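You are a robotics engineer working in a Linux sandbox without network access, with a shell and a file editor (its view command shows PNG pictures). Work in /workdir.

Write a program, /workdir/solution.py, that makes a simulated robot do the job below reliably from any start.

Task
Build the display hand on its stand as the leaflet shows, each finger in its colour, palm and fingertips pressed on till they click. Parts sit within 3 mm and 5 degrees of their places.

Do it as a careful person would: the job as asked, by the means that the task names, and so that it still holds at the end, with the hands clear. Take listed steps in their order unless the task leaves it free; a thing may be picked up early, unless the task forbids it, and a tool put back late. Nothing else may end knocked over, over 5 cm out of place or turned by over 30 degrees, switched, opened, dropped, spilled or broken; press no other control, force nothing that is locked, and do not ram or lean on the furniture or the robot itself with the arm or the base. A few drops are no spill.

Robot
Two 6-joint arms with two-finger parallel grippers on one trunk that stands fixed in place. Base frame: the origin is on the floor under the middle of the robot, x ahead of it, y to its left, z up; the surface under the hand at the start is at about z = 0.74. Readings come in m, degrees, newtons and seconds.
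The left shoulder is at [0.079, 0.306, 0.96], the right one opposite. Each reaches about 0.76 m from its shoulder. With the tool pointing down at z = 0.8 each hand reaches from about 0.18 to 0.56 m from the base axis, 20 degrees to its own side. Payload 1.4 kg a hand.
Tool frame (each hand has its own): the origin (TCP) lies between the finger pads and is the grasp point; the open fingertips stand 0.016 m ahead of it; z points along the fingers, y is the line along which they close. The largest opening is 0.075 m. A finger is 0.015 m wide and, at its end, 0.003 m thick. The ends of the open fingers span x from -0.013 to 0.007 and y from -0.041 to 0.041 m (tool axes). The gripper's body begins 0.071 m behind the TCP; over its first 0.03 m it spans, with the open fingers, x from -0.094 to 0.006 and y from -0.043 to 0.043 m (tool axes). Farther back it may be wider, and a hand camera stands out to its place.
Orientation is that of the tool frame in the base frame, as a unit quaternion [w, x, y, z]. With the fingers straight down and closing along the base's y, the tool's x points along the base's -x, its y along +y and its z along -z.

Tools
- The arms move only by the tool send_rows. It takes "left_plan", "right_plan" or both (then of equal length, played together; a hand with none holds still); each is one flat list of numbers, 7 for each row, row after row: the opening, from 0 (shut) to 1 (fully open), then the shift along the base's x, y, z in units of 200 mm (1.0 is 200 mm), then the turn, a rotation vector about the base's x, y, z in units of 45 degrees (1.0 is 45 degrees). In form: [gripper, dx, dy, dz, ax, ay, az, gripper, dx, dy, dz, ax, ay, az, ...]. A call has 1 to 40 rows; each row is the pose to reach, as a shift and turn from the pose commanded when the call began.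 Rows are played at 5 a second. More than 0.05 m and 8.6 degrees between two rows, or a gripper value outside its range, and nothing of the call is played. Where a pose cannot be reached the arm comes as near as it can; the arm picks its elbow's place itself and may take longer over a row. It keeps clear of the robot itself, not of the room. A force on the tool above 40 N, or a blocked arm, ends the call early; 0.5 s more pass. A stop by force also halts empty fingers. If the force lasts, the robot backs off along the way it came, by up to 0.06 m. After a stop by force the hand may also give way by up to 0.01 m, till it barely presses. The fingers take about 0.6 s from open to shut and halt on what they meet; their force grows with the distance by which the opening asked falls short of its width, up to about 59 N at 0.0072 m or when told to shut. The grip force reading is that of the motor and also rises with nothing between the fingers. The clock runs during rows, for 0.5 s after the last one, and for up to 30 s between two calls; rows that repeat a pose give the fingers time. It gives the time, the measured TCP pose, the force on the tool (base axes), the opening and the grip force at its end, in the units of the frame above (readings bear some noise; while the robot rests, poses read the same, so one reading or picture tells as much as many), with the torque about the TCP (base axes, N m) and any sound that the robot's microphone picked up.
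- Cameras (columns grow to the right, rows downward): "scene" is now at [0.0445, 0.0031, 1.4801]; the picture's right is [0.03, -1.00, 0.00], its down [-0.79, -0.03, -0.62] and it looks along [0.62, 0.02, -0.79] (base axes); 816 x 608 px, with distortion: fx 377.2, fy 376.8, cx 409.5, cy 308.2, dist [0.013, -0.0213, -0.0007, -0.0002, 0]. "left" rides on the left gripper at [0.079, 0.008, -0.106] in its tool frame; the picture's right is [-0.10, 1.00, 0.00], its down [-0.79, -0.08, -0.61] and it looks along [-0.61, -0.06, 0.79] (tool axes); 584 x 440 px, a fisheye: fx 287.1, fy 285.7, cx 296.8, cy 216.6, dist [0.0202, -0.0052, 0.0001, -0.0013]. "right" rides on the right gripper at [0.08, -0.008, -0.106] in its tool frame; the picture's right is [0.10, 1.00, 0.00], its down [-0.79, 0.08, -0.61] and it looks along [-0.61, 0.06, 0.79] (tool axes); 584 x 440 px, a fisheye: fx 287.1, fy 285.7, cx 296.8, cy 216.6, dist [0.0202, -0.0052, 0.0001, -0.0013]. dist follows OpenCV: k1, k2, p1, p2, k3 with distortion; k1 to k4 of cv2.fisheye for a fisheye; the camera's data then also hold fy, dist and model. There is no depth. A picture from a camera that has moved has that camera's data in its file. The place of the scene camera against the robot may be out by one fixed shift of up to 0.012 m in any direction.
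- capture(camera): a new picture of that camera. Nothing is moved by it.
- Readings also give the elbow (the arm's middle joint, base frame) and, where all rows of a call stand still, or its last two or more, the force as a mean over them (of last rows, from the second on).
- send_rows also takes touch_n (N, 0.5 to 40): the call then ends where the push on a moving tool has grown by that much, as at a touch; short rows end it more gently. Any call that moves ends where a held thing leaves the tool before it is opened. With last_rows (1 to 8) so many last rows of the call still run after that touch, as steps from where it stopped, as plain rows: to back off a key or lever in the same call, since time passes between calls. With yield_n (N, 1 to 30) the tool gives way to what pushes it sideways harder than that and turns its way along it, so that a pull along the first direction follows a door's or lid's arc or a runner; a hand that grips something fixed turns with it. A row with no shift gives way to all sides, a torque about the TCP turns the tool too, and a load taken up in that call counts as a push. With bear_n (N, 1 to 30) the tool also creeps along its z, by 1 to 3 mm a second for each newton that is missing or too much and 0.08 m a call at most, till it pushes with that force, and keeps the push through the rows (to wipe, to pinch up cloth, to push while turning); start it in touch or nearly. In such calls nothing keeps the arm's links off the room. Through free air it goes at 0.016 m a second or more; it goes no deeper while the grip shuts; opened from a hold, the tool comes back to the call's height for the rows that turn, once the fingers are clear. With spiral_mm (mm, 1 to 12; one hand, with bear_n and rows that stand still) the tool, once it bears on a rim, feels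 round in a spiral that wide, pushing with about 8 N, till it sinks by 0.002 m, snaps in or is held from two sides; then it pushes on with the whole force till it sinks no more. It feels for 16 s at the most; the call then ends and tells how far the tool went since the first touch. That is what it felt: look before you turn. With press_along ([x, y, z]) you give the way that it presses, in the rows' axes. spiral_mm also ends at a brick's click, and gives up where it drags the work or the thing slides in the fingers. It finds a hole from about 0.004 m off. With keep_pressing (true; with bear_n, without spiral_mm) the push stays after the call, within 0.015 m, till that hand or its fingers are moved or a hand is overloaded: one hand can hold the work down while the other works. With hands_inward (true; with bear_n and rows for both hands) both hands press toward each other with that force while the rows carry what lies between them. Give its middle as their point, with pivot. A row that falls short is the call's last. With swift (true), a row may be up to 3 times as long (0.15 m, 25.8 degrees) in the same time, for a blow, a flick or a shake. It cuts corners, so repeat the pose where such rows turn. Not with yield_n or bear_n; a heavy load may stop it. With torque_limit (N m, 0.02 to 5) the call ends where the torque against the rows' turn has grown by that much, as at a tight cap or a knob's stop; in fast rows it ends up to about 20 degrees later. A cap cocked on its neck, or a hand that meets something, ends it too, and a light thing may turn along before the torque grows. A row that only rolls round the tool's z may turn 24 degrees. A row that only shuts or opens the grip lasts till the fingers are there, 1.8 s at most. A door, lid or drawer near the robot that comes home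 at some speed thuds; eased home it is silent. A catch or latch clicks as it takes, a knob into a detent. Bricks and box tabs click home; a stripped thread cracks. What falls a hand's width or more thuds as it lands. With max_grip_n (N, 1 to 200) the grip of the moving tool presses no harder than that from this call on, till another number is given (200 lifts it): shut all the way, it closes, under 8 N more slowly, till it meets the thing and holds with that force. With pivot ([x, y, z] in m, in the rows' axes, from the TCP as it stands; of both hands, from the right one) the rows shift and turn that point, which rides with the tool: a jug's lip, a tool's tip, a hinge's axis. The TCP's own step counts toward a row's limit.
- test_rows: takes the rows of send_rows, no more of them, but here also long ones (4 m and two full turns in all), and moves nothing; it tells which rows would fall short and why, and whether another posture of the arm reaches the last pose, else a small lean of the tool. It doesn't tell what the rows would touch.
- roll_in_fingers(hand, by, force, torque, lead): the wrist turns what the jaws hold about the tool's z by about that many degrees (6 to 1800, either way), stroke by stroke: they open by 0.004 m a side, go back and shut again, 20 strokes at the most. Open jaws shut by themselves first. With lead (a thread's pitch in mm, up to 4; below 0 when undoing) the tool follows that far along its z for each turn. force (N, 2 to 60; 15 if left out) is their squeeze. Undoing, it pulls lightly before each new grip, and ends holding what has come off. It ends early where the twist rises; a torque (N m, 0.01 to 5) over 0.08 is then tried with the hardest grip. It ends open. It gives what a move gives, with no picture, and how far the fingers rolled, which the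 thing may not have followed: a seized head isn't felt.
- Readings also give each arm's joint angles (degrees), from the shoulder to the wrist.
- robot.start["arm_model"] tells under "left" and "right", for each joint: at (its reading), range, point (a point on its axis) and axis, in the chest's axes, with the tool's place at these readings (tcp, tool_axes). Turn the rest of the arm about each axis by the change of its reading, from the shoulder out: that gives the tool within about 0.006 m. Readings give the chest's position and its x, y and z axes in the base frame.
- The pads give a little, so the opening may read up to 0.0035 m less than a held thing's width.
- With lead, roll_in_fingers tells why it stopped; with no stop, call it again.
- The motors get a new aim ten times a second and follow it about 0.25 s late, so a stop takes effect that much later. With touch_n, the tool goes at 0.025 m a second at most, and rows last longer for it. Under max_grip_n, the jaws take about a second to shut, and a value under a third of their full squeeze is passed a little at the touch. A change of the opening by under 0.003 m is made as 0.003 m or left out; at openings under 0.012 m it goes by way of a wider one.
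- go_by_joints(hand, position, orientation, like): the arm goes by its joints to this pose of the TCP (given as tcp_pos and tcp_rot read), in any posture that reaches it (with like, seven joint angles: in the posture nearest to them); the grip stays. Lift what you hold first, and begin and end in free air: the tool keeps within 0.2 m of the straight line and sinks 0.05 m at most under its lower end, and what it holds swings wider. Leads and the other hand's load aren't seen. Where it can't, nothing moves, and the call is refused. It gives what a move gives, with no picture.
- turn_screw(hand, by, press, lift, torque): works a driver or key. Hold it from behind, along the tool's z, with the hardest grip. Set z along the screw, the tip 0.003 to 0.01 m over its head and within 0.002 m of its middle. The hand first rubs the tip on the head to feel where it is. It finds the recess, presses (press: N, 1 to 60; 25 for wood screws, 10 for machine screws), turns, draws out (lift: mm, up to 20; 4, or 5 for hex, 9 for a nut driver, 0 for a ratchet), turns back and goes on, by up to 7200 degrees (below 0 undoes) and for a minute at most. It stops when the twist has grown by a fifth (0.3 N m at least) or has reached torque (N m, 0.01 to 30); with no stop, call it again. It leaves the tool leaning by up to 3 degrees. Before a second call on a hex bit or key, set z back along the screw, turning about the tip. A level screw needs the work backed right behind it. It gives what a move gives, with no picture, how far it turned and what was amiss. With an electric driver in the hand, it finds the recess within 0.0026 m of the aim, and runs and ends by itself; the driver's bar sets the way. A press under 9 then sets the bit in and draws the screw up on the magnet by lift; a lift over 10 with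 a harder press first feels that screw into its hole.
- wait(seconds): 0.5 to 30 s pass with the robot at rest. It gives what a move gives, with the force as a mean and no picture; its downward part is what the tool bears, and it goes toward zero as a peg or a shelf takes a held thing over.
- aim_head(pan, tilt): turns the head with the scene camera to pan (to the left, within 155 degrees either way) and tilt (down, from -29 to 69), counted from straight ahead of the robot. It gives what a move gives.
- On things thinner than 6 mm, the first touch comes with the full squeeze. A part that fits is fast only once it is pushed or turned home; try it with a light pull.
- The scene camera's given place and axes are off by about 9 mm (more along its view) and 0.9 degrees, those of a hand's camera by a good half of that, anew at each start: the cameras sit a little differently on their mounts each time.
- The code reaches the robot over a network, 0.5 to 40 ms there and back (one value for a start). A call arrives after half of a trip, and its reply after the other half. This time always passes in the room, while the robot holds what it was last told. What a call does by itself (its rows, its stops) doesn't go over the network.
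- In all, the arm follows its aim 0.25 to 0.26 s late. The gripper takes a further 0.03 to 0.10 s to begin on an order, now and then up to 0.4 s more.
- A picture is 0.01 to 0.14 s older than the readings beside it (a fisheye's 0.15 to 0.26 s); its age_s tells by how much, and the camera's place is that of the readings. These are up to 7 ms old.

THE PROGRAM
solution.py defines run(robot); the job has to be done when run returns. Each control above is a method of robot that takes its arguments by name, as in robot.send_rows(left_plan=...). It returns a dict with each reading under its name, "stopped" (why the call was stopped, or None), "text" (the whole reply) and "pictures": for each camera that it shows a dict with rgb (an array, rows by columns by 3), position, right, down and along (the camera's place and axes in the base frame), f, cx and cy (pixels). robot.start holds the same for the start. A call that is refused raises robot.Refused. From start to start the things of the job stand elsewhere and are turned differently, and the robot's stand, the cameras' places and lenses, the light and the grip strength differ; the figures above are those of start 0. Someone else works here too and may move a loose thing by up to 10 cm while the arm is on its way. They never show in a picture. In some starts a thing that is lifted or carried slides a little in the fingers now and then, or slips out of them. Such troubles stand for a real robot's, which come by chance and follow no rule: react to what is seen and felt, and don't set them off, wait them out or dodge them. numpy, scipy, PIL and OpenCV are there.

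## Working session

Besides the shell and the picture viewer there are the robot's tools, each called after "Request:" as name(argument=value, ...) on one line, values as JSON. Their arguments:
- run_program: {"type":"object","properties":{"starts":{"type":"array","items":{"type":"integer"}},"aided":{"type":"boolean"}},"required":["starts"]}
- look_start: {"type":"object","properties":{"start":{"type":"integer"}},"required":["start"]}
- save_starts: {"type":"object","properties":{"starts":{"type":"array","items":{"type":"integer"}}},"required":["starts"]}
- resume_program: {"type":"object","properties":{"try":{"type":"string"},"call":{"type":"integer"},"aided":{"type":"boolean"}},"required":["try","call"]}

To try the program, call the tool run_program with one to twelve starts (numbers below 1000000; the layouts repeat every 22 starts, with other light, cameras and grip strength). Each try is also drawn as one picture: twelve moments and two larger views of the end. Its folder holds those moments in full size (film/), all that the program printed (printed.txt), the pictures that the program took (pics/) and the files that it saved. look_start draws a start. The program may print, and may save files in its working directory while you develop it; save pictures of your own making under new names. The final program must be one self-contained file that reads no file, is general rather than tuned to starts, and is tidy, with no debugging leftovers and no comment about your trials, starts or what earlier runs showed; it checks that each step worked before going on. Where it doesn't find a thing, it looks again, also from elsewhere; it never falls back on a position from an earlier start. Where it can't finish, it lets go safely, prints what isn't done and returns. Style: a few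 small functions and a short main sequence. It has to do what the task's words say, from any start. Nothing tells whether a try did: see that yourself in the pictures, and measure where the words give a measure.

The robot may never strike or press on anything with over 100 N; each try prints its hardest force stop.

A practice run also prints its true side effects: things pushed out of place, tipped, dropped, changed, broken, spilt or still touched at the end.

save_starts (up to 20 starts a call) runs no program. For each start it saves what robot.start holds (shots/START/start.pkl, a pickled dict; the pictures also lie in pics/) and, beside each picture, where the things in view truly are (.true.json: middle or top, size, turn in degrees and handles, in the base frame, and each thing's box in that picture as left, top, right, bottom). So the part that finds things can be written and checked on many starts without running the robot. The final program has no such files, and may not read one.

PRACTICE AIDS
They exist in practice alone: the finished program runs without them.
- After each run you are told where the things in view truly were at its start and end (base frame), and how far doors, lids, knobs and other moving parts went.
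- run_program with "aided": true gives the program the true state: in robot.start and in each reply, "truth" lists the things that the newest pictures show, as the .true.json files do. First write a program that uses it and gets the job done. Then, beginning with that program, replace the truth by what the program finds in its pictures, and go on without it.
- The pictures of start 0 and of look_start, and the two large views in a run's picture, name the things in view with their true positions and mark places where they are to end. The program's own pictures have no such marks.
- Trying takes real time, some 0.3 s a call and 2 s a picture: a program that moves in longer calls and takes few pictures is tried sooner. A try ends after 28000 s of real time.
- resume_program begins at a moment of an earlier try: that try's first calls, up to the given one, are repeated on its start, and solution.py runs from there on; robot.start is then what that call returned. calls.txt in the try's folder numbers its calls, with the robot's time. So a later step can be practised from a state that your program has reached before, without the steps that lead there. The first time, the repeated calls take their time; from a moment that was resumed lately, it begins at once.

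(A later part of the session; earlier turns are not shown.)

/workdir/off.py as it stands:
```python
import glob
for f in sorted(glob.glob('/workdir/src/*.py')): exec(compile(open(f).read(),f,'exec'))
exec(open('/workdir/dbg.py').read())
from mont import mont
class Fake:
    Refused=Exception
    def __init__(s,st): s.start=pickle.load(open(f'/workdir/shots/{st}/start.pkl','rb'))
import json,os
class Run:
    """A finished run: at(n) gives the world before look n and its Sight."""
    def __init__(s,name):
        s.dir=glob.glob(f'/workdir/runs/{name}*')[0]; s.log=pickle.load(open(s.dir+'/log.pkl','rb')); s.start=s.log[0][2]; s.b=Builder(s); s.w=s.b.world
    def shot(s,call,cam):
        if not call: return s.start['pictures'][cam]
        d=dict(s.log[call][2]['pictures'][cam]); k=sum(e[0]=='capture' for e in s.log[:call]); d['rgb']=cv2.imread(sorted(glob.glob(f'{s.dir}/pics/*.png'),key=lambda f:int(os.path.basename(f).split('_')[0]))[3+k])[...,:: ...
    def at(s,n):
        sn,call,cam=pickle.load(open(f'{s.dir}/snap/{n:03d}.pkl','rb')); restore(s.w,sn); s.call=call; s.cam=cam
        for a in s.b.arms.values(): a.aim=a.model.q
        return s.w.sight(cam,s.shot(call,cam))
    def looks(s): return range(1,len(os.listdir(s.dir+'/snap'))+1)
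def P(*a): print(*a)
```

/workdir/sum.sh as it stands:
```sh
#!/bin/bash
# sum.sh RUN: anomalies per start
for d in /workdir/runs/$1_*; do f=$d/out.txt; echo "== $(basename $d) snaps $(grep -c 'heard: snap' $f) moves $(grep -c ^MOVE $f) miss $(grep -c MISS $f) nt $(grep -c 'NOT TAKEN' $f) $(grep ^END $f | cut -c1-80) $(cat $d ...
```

Request:
run_program(starts=[91,93,94,98,100,86,87,102], aided=true)

```text
start 91: the program ran to its end; ended at 1005 s after 533 calls; force stops 0; side effects: none; picture: runs/043_start91/film.png
truly, at the start (base frame, m): hand stand middle [0.433, 0.188, 0.777], turned -25.0 degrees; cuff middle [0.264, 0.237, 0.752], turned -35.0 degrees; wrist ring middle [0.342, -0.098, 0.747], turned 42.0 degrees; long finger segment middle [0.34, 0.045, 0.757], turned -154.0 degrees; long finger segment middle [0.25, -0.271, 0.755], turned 179.0 degrees; short finger segment middle [0.391, 0.301, 0.749], turned 57.0 degrees; long finger segment middle [0.44, -0.08, 0.758], turned -81.0 degrees; short finger segment middle [0.303, 0.362, 0.751], turned -162.0 degrees; long finger segment middle [0.559, 0.306, 0.756], turned -63.0 degrees; short finger segment middle [0.395, -0.05, 0.749], turned 78.0 degrees; long finger segment middle [0.389, -0.273, 0.752], turned 51.0 degrees; short finger segment middle [0.535, 0.349, 0.747], turned -161.0 degrees; palm middle [0.478, -0.182, 0.809], turned -123.0 degrees; fingertip middle [0.474, 0.043, 0.749], turned -61.0 degrees; fingertip middle [0.336, -0.211, 0.749], turned 32.0 degrees; fingertip middle [0.238, 0.114, 0.749], turned -122.0 degrees
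truly, at the end (base frame, m): hand stand middle [0.433, 0.188, 0.777], turned -25.0 degrees; cuff middle [0.433, 0.188, 0.766], turned 16.0 degrees; wrist ring middle [0.433, 0.188, 0.785], turned 17.0 degrees; long finger segment middle [0.377, 0.214, 0.846], turned -128.0 degrees; long finger segment middle [0.401, 0.203, 0.878], turned -72.0 degrees; short finger segment middle [0.4, 0.203, 0.903], turned 29.0 degrees; long finger segment middle [0.422, 0.193, 0.881], turned -47.0 degrees; short finger segment middle [0.422, 0.193, 0.91], turned 127.0 degrees; long finger segment middle [0.444, 0.183, 0.879], turned -89.0 degrees; short finger segment middle [0.444, 0.183, 0.904], turned 94.0 degrees; long finger segment middle [0.465, 0.173, 0.875], turned 85.0 degrees; short finger segment middle [0.466, 0.173, 0.895], turned -112.0 degrees; palm middle [0.422, 0.193, 0.862], turned -25.0 degrees; fingertip middle [0.444, 0.183, 0.925], turned 171.0 degrees; fingertip middle [0.378, 0.214, 0.873], turned -161.0 degrees; fingertip middle [0.422, 0.193, 0.931], turned 156.0 degrees

start 93: the program ran to its end; ended at 1033 s after 536 calls; force stops 0; side effects: none; picture: runs/043_start93/film.png
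truly, at the start (base frame, m): hand stand middle [0.513, 0.081, 0.777], turned 153.0 degrees; cuff middle [0.415, 0.21, 0.752], turned -85.0 degrees; wrist ring middle [0.369, -0.227, 0.747], turned -161.0 degrees; long finger segment middle [0.595, 0.247, 0.757], turned -173.0 degrees; long finger segment middle [0.506, -0.03, 0.755], turned 52.0 degrees; short finger segment middle [0.393, 0.512, 0.749], turned 71.0 degrees; long finger segment middle [0.564, -0.195, 0.758], turned -167.0 degrees; short finger segment middle [0.534, 0.266, 0.751], turned -126.0 degrees; long finger segment middle [0.351, 0.286, 0.756], turned -97.0 degrees; short finger segment middle [0.318, 0.042, 0.749], turned -131.0 degrees; long finger segment middle [0.303, 0.145, 0.752], turned -138.0 degrees; short finger segment middle [0.371, 0.367, 0.747], turned -177.0 degrees; palm middle [0.693, -0.026, 0.809], turned -125.0 degrees; fingertip middle [0.328, 0.202, 0.749], turned 55.0 degrees; fingertip middle [0.424, -0.138, 0.749], turned -22.0 degrees; fingertip middle [0.385, 0.06, 0.749], turned 61.0 degrees
truly, at the end (base frame, m): hand stand middle [0.513, 0.081, 0.777], turned 153.0 degrees; cuff middle [0.512, 0.081, 0.766], turned -11.0 degrees; wrist ring middle [0.512, 0.082, 0.785], turned -113.0 degrees; long finger segment middle [0.458, 0.109, 0.846], turned 159.0 degrees; long finger segment middle [0.48, 0.097, 0.878], turned 83.0 degrees; short finger segment middle [0.48, 0.097, 0.903], turned 15.0 degrees; long finger segment middle [0.502, 0.087, 0.881], turned -137.0 degrees; short finger segment middle [0.502, 0.086, 0.91], turned -144.0 degrees; long finger segment middle [0.523, 0.076, 0.879], turned 175.0 degrees; short finger segment middle [0.523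, 0.076, 0.904], turned -111.0 degrees; long finger segment middle [0.544, 0.064, 0.875], turned -104.0 degrees; short finger segment middle [0.545, 0.065, 0.895], turned -178.0 degrees; palm middle [0.501, 0.087, 0.862], turned -27.0 degrees; fingertip middle [0.481, 0.097, 0.922], turned 154.0 degrees; fingertip middle [0.545, 0.064, 0.913], turned -90.0 degrees; fingertip middle [0.502, 0.086, 0.931], turned 137.0 degrees

start 94: the program ran to its end; ended at 928 s after 485 calls; force stops 0; side effects: none; picture: runs/043_start94/film.png
truly, at the start (base frame, m): hand stand middle [0.493, 0.051, 0.777], turned 136.0 degrees; cuff middle [0.448, 0.212, 0.752], turned 66.0 degrees; wrist ring middle [0.336, -0.036, 0.747], turned 174.0 degrees; long finger segment middle [0.3, -0.228, 0.757], turned 94.0 degrees; long finger segment middle [0.351, -0.114, 0.755], turned -161.0 degrees; short finger segment middle [0.399, 0.298, 0.749], turned 156.0 degrees; long finger segment middle [0.527, -0.313, 0.758], turned 173.0 degrees; short finger segment middle [0.384, 0.4, 0.751], turned 86.0 degrees; long finger segment middle [0.556, 0.346, 0.756], turned -24.0 degrees; short finger segment middle [0.613, -0.061, 0.749], turned -94.0 degrees; long finger segment middle [0.479, -0.116, 0.752], turned -136.0 degrees; short finger segment middle [0.278, 0.037, 0.747], turned -178.0 degrees; palm middle [0.555, -0.124, 0.809], turned -82.0 degrees; fingertip middle [0.335, 0.075, 0.749], turned -103.0 degrees; fingertip middle [0.453, -0.203, 0.749], turned -15.0 degrees; fingertip middle [0.342, 0.275, 0.749], turned 38.0 degrees
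truly, at the end (base frame, m): hand stand middle [0.493, 0.051, 0.777], turned 136.0 degrees; cuff middle [0.493, 0.051, 0.766], turned 154.0 degrees; wrist ring middle [0.493, 0.052, 0.785], turned -62.0 degrees; long finger segment middle [0.449, 0.094, 0.846], turned 142.0 degrees; long finger segment middle [0.467, 0.076, 0.878], turned -128.0 degrees; short finger segment middle [0.467, 0.076, 0.903], turned 119.0 degrees; long finger segment middle [0.484, 0.06, 0.881], turned -166.0 degrees; short finger segment middle [0.484, 0.06, 0.91], turned 23.0 degrees; long finger segment middle [0.502, 0.043, 0.879], turned -67.0 degrees; short finger segment middle [0.502, 0.043, 0.904], turned -29.0 degrees; long finger segment middle [0.519, 0.026, 0.875], turned -145.0 degrees; short finger segment middle [0.519, 0.026, 0.895], turned -158.0 degrees; palm middle [0.484, 0.06, 0.862], turned -44.0 degrees; fingertip middle [0.467, 0.076, 0.922], turned 137.0 degrees; fingertip middle [0.519, 0.026, 0.913], turned -91.0 degrees; fingertip middle [0.449, 0.094, 0.873], turned 134.0 degrees

start 98: the program ran to its end; ended at 736 s after 417 calls; force stops 0; side effects: none; picture: runs/043_start98/film.png
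truly, at the start (base frame, m): hand stand middle [0.468, -0.011, 0.777], turned 16.0 degrees; cuff middle [0.598, 0.429, 0.752], turned 179.0 degrees; wrist ring middle [0.564, 0.167, 0.747], turned 39.0 degrees; long finger segment middle [0.443, 0.57, 0.757], turned 80.0 degrees; long finger segment middle [0.657, -0.127, 0.755], turned -89.0 degrees; short finger segment middle [0.53, 0.307, 0.749], turned 76.0 degrees; long finger segment middle [0.438, 0.133, 0.758], turned 160.0 degrees; short finger segment middle [0.358, 0.462, 0.751], turned 145.0 degrees; long finger segment middle [0.422, 0.436, 0.756], turned -11.0 degrees; short finger segment middle [0.286, 0.098, 0.749], turned 114.0 degrees; long finger segment middle [0.679, 0.029, 0.752], turned -161.0 degrees; short finger segment middle [0.422, 0.365, 0.747], turned 153.0 degrees; palm middle [0.6, -0.073, 0.809], turned -96.0 degrees; fingertip middle [0.363, 0.19, 0.749], turned 100.0 degrees; fingertip middle [0.451, 0.179, 0.749], turned 23.0 degrees; fingertip middle [0.401, 0.487, 0.749], turned 164.0 degrees
truly, at the end (base frame, m): hand stand middle [0.468, -0.011, 0.777], turned 16.0 degrees; cuff middle [0.468, -0.011, 0.766], turned 120.0 degrees; wrist ring middle [0.468, -0.011, 0.785], turned -9.0 degrees; long finger segment middle [0.409, -0.028, 0.846], turned 22.0 degrees; long finger segment middle [0.434, -0.021, 0.878], turned -63.0 degrees; short finger segment middle [0.434, -0.021, 0.903], turned 16.0 degrees; long finger segment middle [0.457, -0.014, 0.881], turned 146.0 degrees; short finger segment middle [0.457, -0.015, 0.91], turned 72.0 degrees; long finger segment middle [0.479, -0.008, 0.879], turned -40.0 degrees; short finger segment middle [0.48, -0.008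, 0.904], turned 61.0 degrees; long finger segment middle [0.503, -0.001, 0.875], turned -114.0 degrees; short finger segment middle [0.503, -0.001, 0.895], turned 138.0 degrees; palm middle [0.456, -0.015, 0.862], turned 16.0 degrees; fingertip middle [0.457, -0.015, 0.931], turned -166.0 degrees; fingertip middle [0.434, -0.021, 0.922], turned 151.0 degrees; fingertip middle [0.503, -0.001, 0.913], turned 73.0 degrees

start 100: the program ran to its end; ended at 949 s after 485 calls; force stops 0; side effects: none; picture: runs/043_start100/film.png
truly, at the start (base frame, m): hand stand middle [0.527, 0.083, 0.777], turned 178.0 degrees; cuff middle [0.417, 0.22, 0.752], turned 95.0 degrees; wrist ring middle [0.332, 0.283, 0.747], turned -110.0 degrees; long finger segment middle [0.43, 0.386, 0.757], turned 48.0 degrees; long finger segment middle [0.401, -0.221, 0.755], turned 42.0 degrees; short finger segment middle [0.245, 0.412, 0.749], turned -99.0 degrees; long finger segment middle [0.356, -0.295, 0.758], turned 45.0 degrees; short finger segment middle [0.475, 0.283, 0.751], turned -75.0 degrees; long finger segment middle [0.319, 0.415, 0.756], turned 67.0 degrees; short finger segment middle [0.588, -0.112, 0.749], turned -96.0 degrees; long finger segment middle [0.476, -0.161, 0.752], turned 103.0 degrees; short finger segment middle [0.405, 0.122, 0.747], turned 87.0 degrees; palm middle [0.473, -0.052, 0.809], turned -64.0 degrees; fingertip middle [0.406, 0.051, 0.749], turned -165.0 degrees; fingertip middle [0.308, -0.178, 0.749], turned 70.0 degrees; fingertip middle [0.293, 0.124, 0.749], turned 125.0 degrees
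truly, at the end (base frame, m): hand stand middle [0.526, 0.083, 0.777], turned 178.0 degrees; cuff middle [0.526, 0.083, 0.766], turned 74.0 degrees; wrist ring middle [0.526, 0.084, 0.785], turned 116.0 degrees; long finger segment middle [0.465, 0.086, 0.846], turned 1.0 degrees; long finger segment middle [0.49, 0.085, 0.878], turned 72.0 degrees; short finger segment middle [0.49, 0.085, 0.903], turned 83.0 degrees; long finger segment middle [0.514, 0.084, 0.881], turned 114.0 degrees; short finger segment middle [0.514, 0.084, 0.91], turned -78.0 degrees; long finger segment middle [0.538, 0.084, 0.879], turned -11.0 degrees; long finger segment middle [0.562, 0.083, 0.875], turned 148.0 degrees; palm middle [0.514, 0.084, 0.862], turned -2.0 degrees; fingertip middle [0.538, 0.083, 0.924], turned 180.0 degrees; fingertip middle [0.465, 0.085, 0.873], turned -138.0 degrees; fingertip middle [0.514, 0.084, 0.931], turned -142.0 degrees; fingertip middle [0.49, 0.084, 0.922], turned -136.0 degrees; fingertip middle [0.562, 0.082, 0.913], turned 178.0 degrees

start 86: the program ran to its end; ended at 934 s after 502 calls; force stops 0; side effects: none; picture: runs/043_start86/film.png
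truly, at the start (base frame, m): hand stand middle [0.475, -0.125, 0.777], turned -9.0 degrees; cuff middle [0.604, 0.264, 0.752], turned 100.0 degrees; wrist ring middle [0.297, -0.162, 0.747], turned -23.0 degrees; long finger segment middle [0.438, 0.214, 0.757], turned -38.0 degrees; long finger segment middle [0.336, -0.324, 0.755], turned 100.0 degrees; short finger segment middle [0.493, 0.342, 0.749], turned -159.0 degrees; long finger segment middle [0.505, -0.016, 0.758], turned -92.0 degrees; short finger segment middle [0.34, -0.087, 0.751], turned 11.0 degrees; long finger segment middle [0.51, 0.238, 0.756], turned -37.0 degrees; short finger segment middle [0.382, -0.487, 0.749], turned 88.0 degrees; long finger segment middle [0.425, -0.266, 0.752], turned -110.0 degrees; short finger segment middle [0.553, 0.098, 0.747], turned -82.0 degrees; palm middle [0.556, -0.284, 0.809], turned -120.0 degrees; fingertip middle [0.626, 0.054, 0.749], turned -3.0 degrees; fingertip middle [0.384, 0.08, 0.749], turned -178.0 degrees; fingertip middle [0.444, 0.014, 0.749], turned 65.0 degrees
truly, at the end (base frame, m): hand stand middle [0.474, -0.126, 0.777], turned -10.0 degrees; cuff middle [0.474, -0.125, 0.766], turned 61.0 degrees; wrist ring middle [0.474, -0.125, 0.785], turned -91.0 degrees; long finger segment middle [0.413, -0.114, 0.846], turned -62.0 degrees; long finger segment middle [0.438, -0.119, 0.878], turned 135.0 degrees; short finger segment middle [0.438, -0.119, 0.903], turned 163.0 degrees; long finger segment middle [0.462, -0.123, 0.881], turned -112.0 degrees; short finger segment middle [0.462, -0.123, 0.909], turned -53.0 degrees; long finger segment middle [0.485, -0.127, 0.879], turned -63.0 degrees; palm middle [0.461, -0.124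, 0.862], turned -10.0 degrees; fingertip middle [0.462, -0.123, 0.932], turned -176.0 degrees; fingertip middle [0.438, -0.12, 0.923], turned 139.0 degrees; fingertip middle [0.509, -0.132, 0.913], turned 174.0 degrees; fingertip middle [0.485, -0.128, 0.924], turned -160.0 degrees; fingertip middle [0.413, -0.115, 0.873], turned 126.0 degrees

start 87: the program ran to its end; ended at 953 s after 509 calls; force stops 0; side effects: none; picture: runs/043_start87/film.png
truly, at the start (base frame, m): hand stand middle [0.531, 0.026, 0.777], turned -171.0 degrees; cuff middle [0.56, 0.149, 0.752], turned 116.0 degrees; wrist ring middle [0.565, -0.15, 0.747], turned 4.0 degrees; long finger segment middle [0.284, 0.331, 0.757], turned 102.0 degrees; long finger segment middle [0.366, 0.108, 0.755], turned -26.0 degrees; short finger segment middle [0.418, 0.22, 0.749], turned -70.0 degrees; long finger segment middle [0.605, -0.285, 0.758], turned -138.0 degrees; short finger segment middle [0.353, 0.442, 0.751], turned -89.0 degrees; long finger segment middle [0.429, -0.195, 0.756], turned -94.0 degrees; short finger segment middle [0.426, -0.302, 0.749], turned 108.0 degrees; long finger segment middle [0.558, -0.064, 0.752], turned -76.0 degrees; short finger segment middle [0.29, 0.103, 0.747], turned 79.0 degrees; palm middle [0.664, -0.163, 0.809], turned -75.0 degrees; fingertip middle [0.541, 0.317, 0.749], turned -26.0 degrees; fingertip middle [0.713, -0.065, 0.749], turned 33.0 degrees; fingertip middle [0.342, 0.324, 0.749], turned -8.0 degrees
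truly, at the end (base frame, m): hand stand middle [0.531, 0.026, 0.777], turned -171.0 degrees; cuff middle [0.531, 0.026, 0.766], turned 109.0 degrees; wrist ring middle [0.531, 0.026, 0.785], turned 26.0 degrees; long finger segment middle [0.471, 0.016, 0.846], turned -19.0 degrees; long finger segment middle [0.496, 0.02, 0.878], turned -16.0 degrees; short finger segment middle [0.496, 0.02, 0.903], turned -72.0 degrees; long finger segment middle [0.519, 0.024, 0.881], turned -113.0 degrees; short finger segment middle [0.52, 0.024, 0.91], turned -156.0 degrees; long finger segment middle [0.543, 0.027, 0.879], turned -53.0 degrees; short finger segment middle [0.543, 0.028, 0.904], turned 139.0 degrees; long finger segment middle [0.567, 0.032, 0.875], turned -56.0 degrees; short finger segment middle [0.567, 0.032, 0.895], turned -179.0 degrees; palm middle [0.519, 0.024, 0.862], turned 9.0 degrees; fingertip middle [0.519, 0.024, 0.931], turned 173.0 degrees; fingertip middle [0.566, 0.032, 0.913], turned 174.0 degrees; fingertip middle [0.47, 0.016, 0.873], turned 145.0 degrees

start 102: the program ran to its end; ended at 1041 s after 527 calls; force stops 0; side effects: none; picture: runs/043_start102/film.png
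truly, at the start (base frame, m): hand stand middle [0.519, 0.026, 0.777], turned -62.0 degrees; cuff middle [0.426, 0.491, 0.752], turned -55.0 degrees; wrist ring middle [0.671, -0.07, 0.747], turned -73.0 degrees; long finger segment middle [0.383, -0.076, 0.757], turned -33.0 degrees; long finger segment middle [0.424, -0.177, 0.755], turned -166.0 degrees; short finger segment middle [0.496, 0.337, 0.749], turned -90.0 degrees; long finger segment middle [0.384, 0.039, 0.758], turned -78.0 degrees; short finger segment middle [0.582, 0.269, 0.751], turned 47.0 degrees; long finger segment middle [0.441, 0.238, 0.756], turned 83.0 degrees; short finger segment middle [0.443, -0.293, 0.749], turned 163.0 degrees; long finger segment middle [0.663, -0.003, 0.752], turned -54.0 degrees; short finger segment middle [0.519, 0.197, 0.747], turned -109.0 degrees; palm middle [0.646, -0.176, 0.809], turned -102.0 degrees; fingertip middle [0.395, 0.13, 0.749], turned -171.0 degrees; fingertip middle [0.357, -0.15, 0.749], turned -57.0 degrees; fingertip middle [0.548, 0.385, 0.749], turned -115.0 degrees
truly, at the end (base frame, m): hand stand middle [0.519, 0.026, 0.777], turned -62.0 degrees; cuff middle [0.519, 0.027, 0.766], turned -118.0 degrees; wrist ring middle [0.52, 0.026, 0.785], turned -60.0 degrees; long finger segment middle [0.49, 0.08, 0.846], turned -20.0 degrees; long finger segment middle [0.502, 0.058, 0.878], turned -145.0 degrees; short finger segment middle [0.502, 0.058, 0.903], turned -152.0 degrees; long finger segment middle [0.514, 0.037, 0.881], turned -78.0 degrees; short finger segment middle [0.513, 0.037, 0.91], turned 15.0 degrees; long finger segment middle [0.525, 0.016, 0.879], turned 37.0 degrees; short finger segment middle [0.525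, 0.015, 0.904], turned -131.0 degrees; long finger segment middle [0.537, -0.005, 0.875], turned -70.0 degrees; short finger segment middle [0.536, -0.005, 0.895], turned -156.0 degrees; palm middle [0.513, 0.037, 0.862], turned -61.0 degrees; fingertip middle [0.502, 0.058, 0.922], turned 88.0 degrees; fingertip middle [0.537, -0.005, 0.913], turned -107.0 degrees; fingertip middle [0.525, 0.016, 0.924], turned 118.0 degrees
```

```bash
cd /workdir; ./sum.sh 043; for d in runs/043_*; do echo $d; grep -h "^MOVE palm\|^DRAG" $d/out.txt | cut -c1-110; done; python3 t74.py 043 2>&1 | tail -20
```

```text
== 043_start100 snaps 6 moves 20 miss 0 nt 1 END [] 
== 043_start102 snaps 6 moves 23 miss 0 nt 2 END [] 
== 043_start86 snaps 6 moves 21 miss 1 nt 2 END [] 
 long green segment l50 seat | MISS (0, 0) [ 1.22 -0.99 58.07] [2.9, -2.3, 3.7]
== 043_start87 snaps 6 moves 23 miss 0 nt 2 END [] 
== 043_start91 snaps 6 moves 20 miss 1 nt 0 END [] 
 palm l10 seat 0 cost | MISS (0, 0) [-0.29 -0.27 19.52] [1.2, -0.4, 0.7]
== 043_start93 snaps 6 moves 20 miss 1 nt 0 END [] 
 palm l20 seat 0 cost | MISS (0, 0) [ 2.78 -1.17 22.59] [1.2, -0.7, 5.1]
== 043_start94 snaps 6 moves 21 miss 0 nt 2 END [] 
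== 043_start98 snaps 6 moves 17 miss 0 nt 0 END [] 
runs/043_start100
MOVE palm l40 seat 0 cost 0.3 0.2 h 0 from [ 0.47 -0.06] call 79
runs/043_start102
DRAG fingertip 4 left [0.69 0.08 0.75] call 34
MOVE palm l80 stop[0.42 0.43]up cost 1.0 0.9 h 0 from [ 0.65 -0.19] call 87
MOVE palm l80 stop[0.42 0.43]up cost 1.0 0.9 h 0 from [ 0.65 -0.19] call 93
MOVE palm l80 stop[0.42 0.43]up cost 1.0 0.9 h 0 from [ 0.65 -0.19] call 97
MOVE palm l30 seat 0 cost 0.4 0.2 h 0 from [0.42 0.44] call 142
runs/043_start86
MOVE palm r30 seat 0 cost 0.1 0.2 h 0 from [ 0.55 -0.29] call 83
runs/043_start87
MOVE palm r50 stop[0.29 0.21]up cost 0.2 0.2 h 0 from [ 0.66 -0.18] call 20
DRAG fingertip 3 right [ 0.71 -0.07  0.75] call 36
MOVE palm l30 seat 0 cost 0.3 0.2 h 0 from [0.29 0.21] call 109
MOVE palm l30 seat 0 cost 0.3 0.2 h 0 from [0.29 0.21] call 111
runs/043_start91
MOVE palm r10 stop[ 0.26 -0.07]up cost 0.0 2.7 h 0 from [ 0.47 -0.2 ] call 74
MOVE palm l10 seat 0 cost 0.1 0.1 h 0 from [ 0.26 -0.08] call 88
runs/043_start93
MOVE palm l60 stop[0.5  0.39]up cost 0.4 3.2 h 0 from [ 0.7  -0.03] call 76
MOVE palm l20 seat 0 cost 0.2 0.2 h 0 from [0.5  0.39] call 93
runs/043_start94
MOVE palm r30 seat 0 cost 0.1 0.1 h 0 from [ 0.55 -0.13] call 75
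runs/043_start98
MOVE palm r40 seat 0 cost 0.2 0.3 h 0 from [ 0.6  -0.09] call 65
(28.2, True, False, 0, 0, True, '034_start28', 'fingertip 2 r60 seat 12 cost')
(29.7, False, False, 0, 2, True, '035_start40', 'short purple segment l40 sea')
(32.6, False, True, 0, 0, True, '034_start33', 'palm r40 seat 0 cost 0.3 0.4')
(33.0, False, True, 0, 2, True, '037_start55', 'palm r40 seat 0 cost 0.4 0.5')
(33.6, False, False, 0, 2, True, '037_start50', 'short green segment r40 seat')
(34.8, False, False, 0, 2, True, '041_start72', 'short green segment r40 seat')
(35.2, False, False, 0, 1, True, '035_start16', 'long purple segment l20 seat')
(35.7, False, False, 0, 0, True, '034_start19', 'cuff l0 seat 0 cost 0.1 0.4 ')
(35.7, False, False, 0, 0, True, '034_start28', 'short green segment r40 seat')
(36.3, False, False, 0, 3, True, '037_start78', 'short purple segment l30 sea')
(36.4, False, False, 0, 3, True, '041_start71', 'short green segment l20 seat')
(36.6, False, False, 0, 4, True, '036_start82', 'long purple segment l20 seat')
(37.5, False, False, 0, 2, True, '035_start34', 'short purple segment l30 sea')
(37.6, False, False, 0, 0, True, '034_start32', 'short red segment l30 seat -')
(38.2, False, False, 0, 2, True, '035_start40', 'long green segment l30 seat ')
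(38.2, False, False, 0, 2, True, '036_start56', 'short purple segment l30 sea')
(38.3, False, False, 0, 2, True, '036_start65', 'short green segment r40 seat')
(38.4, False, False, 0, 0, True, '034_start16', 'long purple segment l20 seat')
(38.5, False, False, 0, 3, True, '037_start45', 'short purple segment l20 sea')
(38.7, False, False, 0, 3, True, '035_start35', 'short purple segment l40 sea')
```

```bash
cd /workdir && cat src/*.py > solution.py && python3 -m py_compile solution.py && cp solution.py final_v8.py && rm -rf src_v8 && cp -r src src_v8 && wc solution.py
```

```text
 1706 10972 87035 solution.py
```

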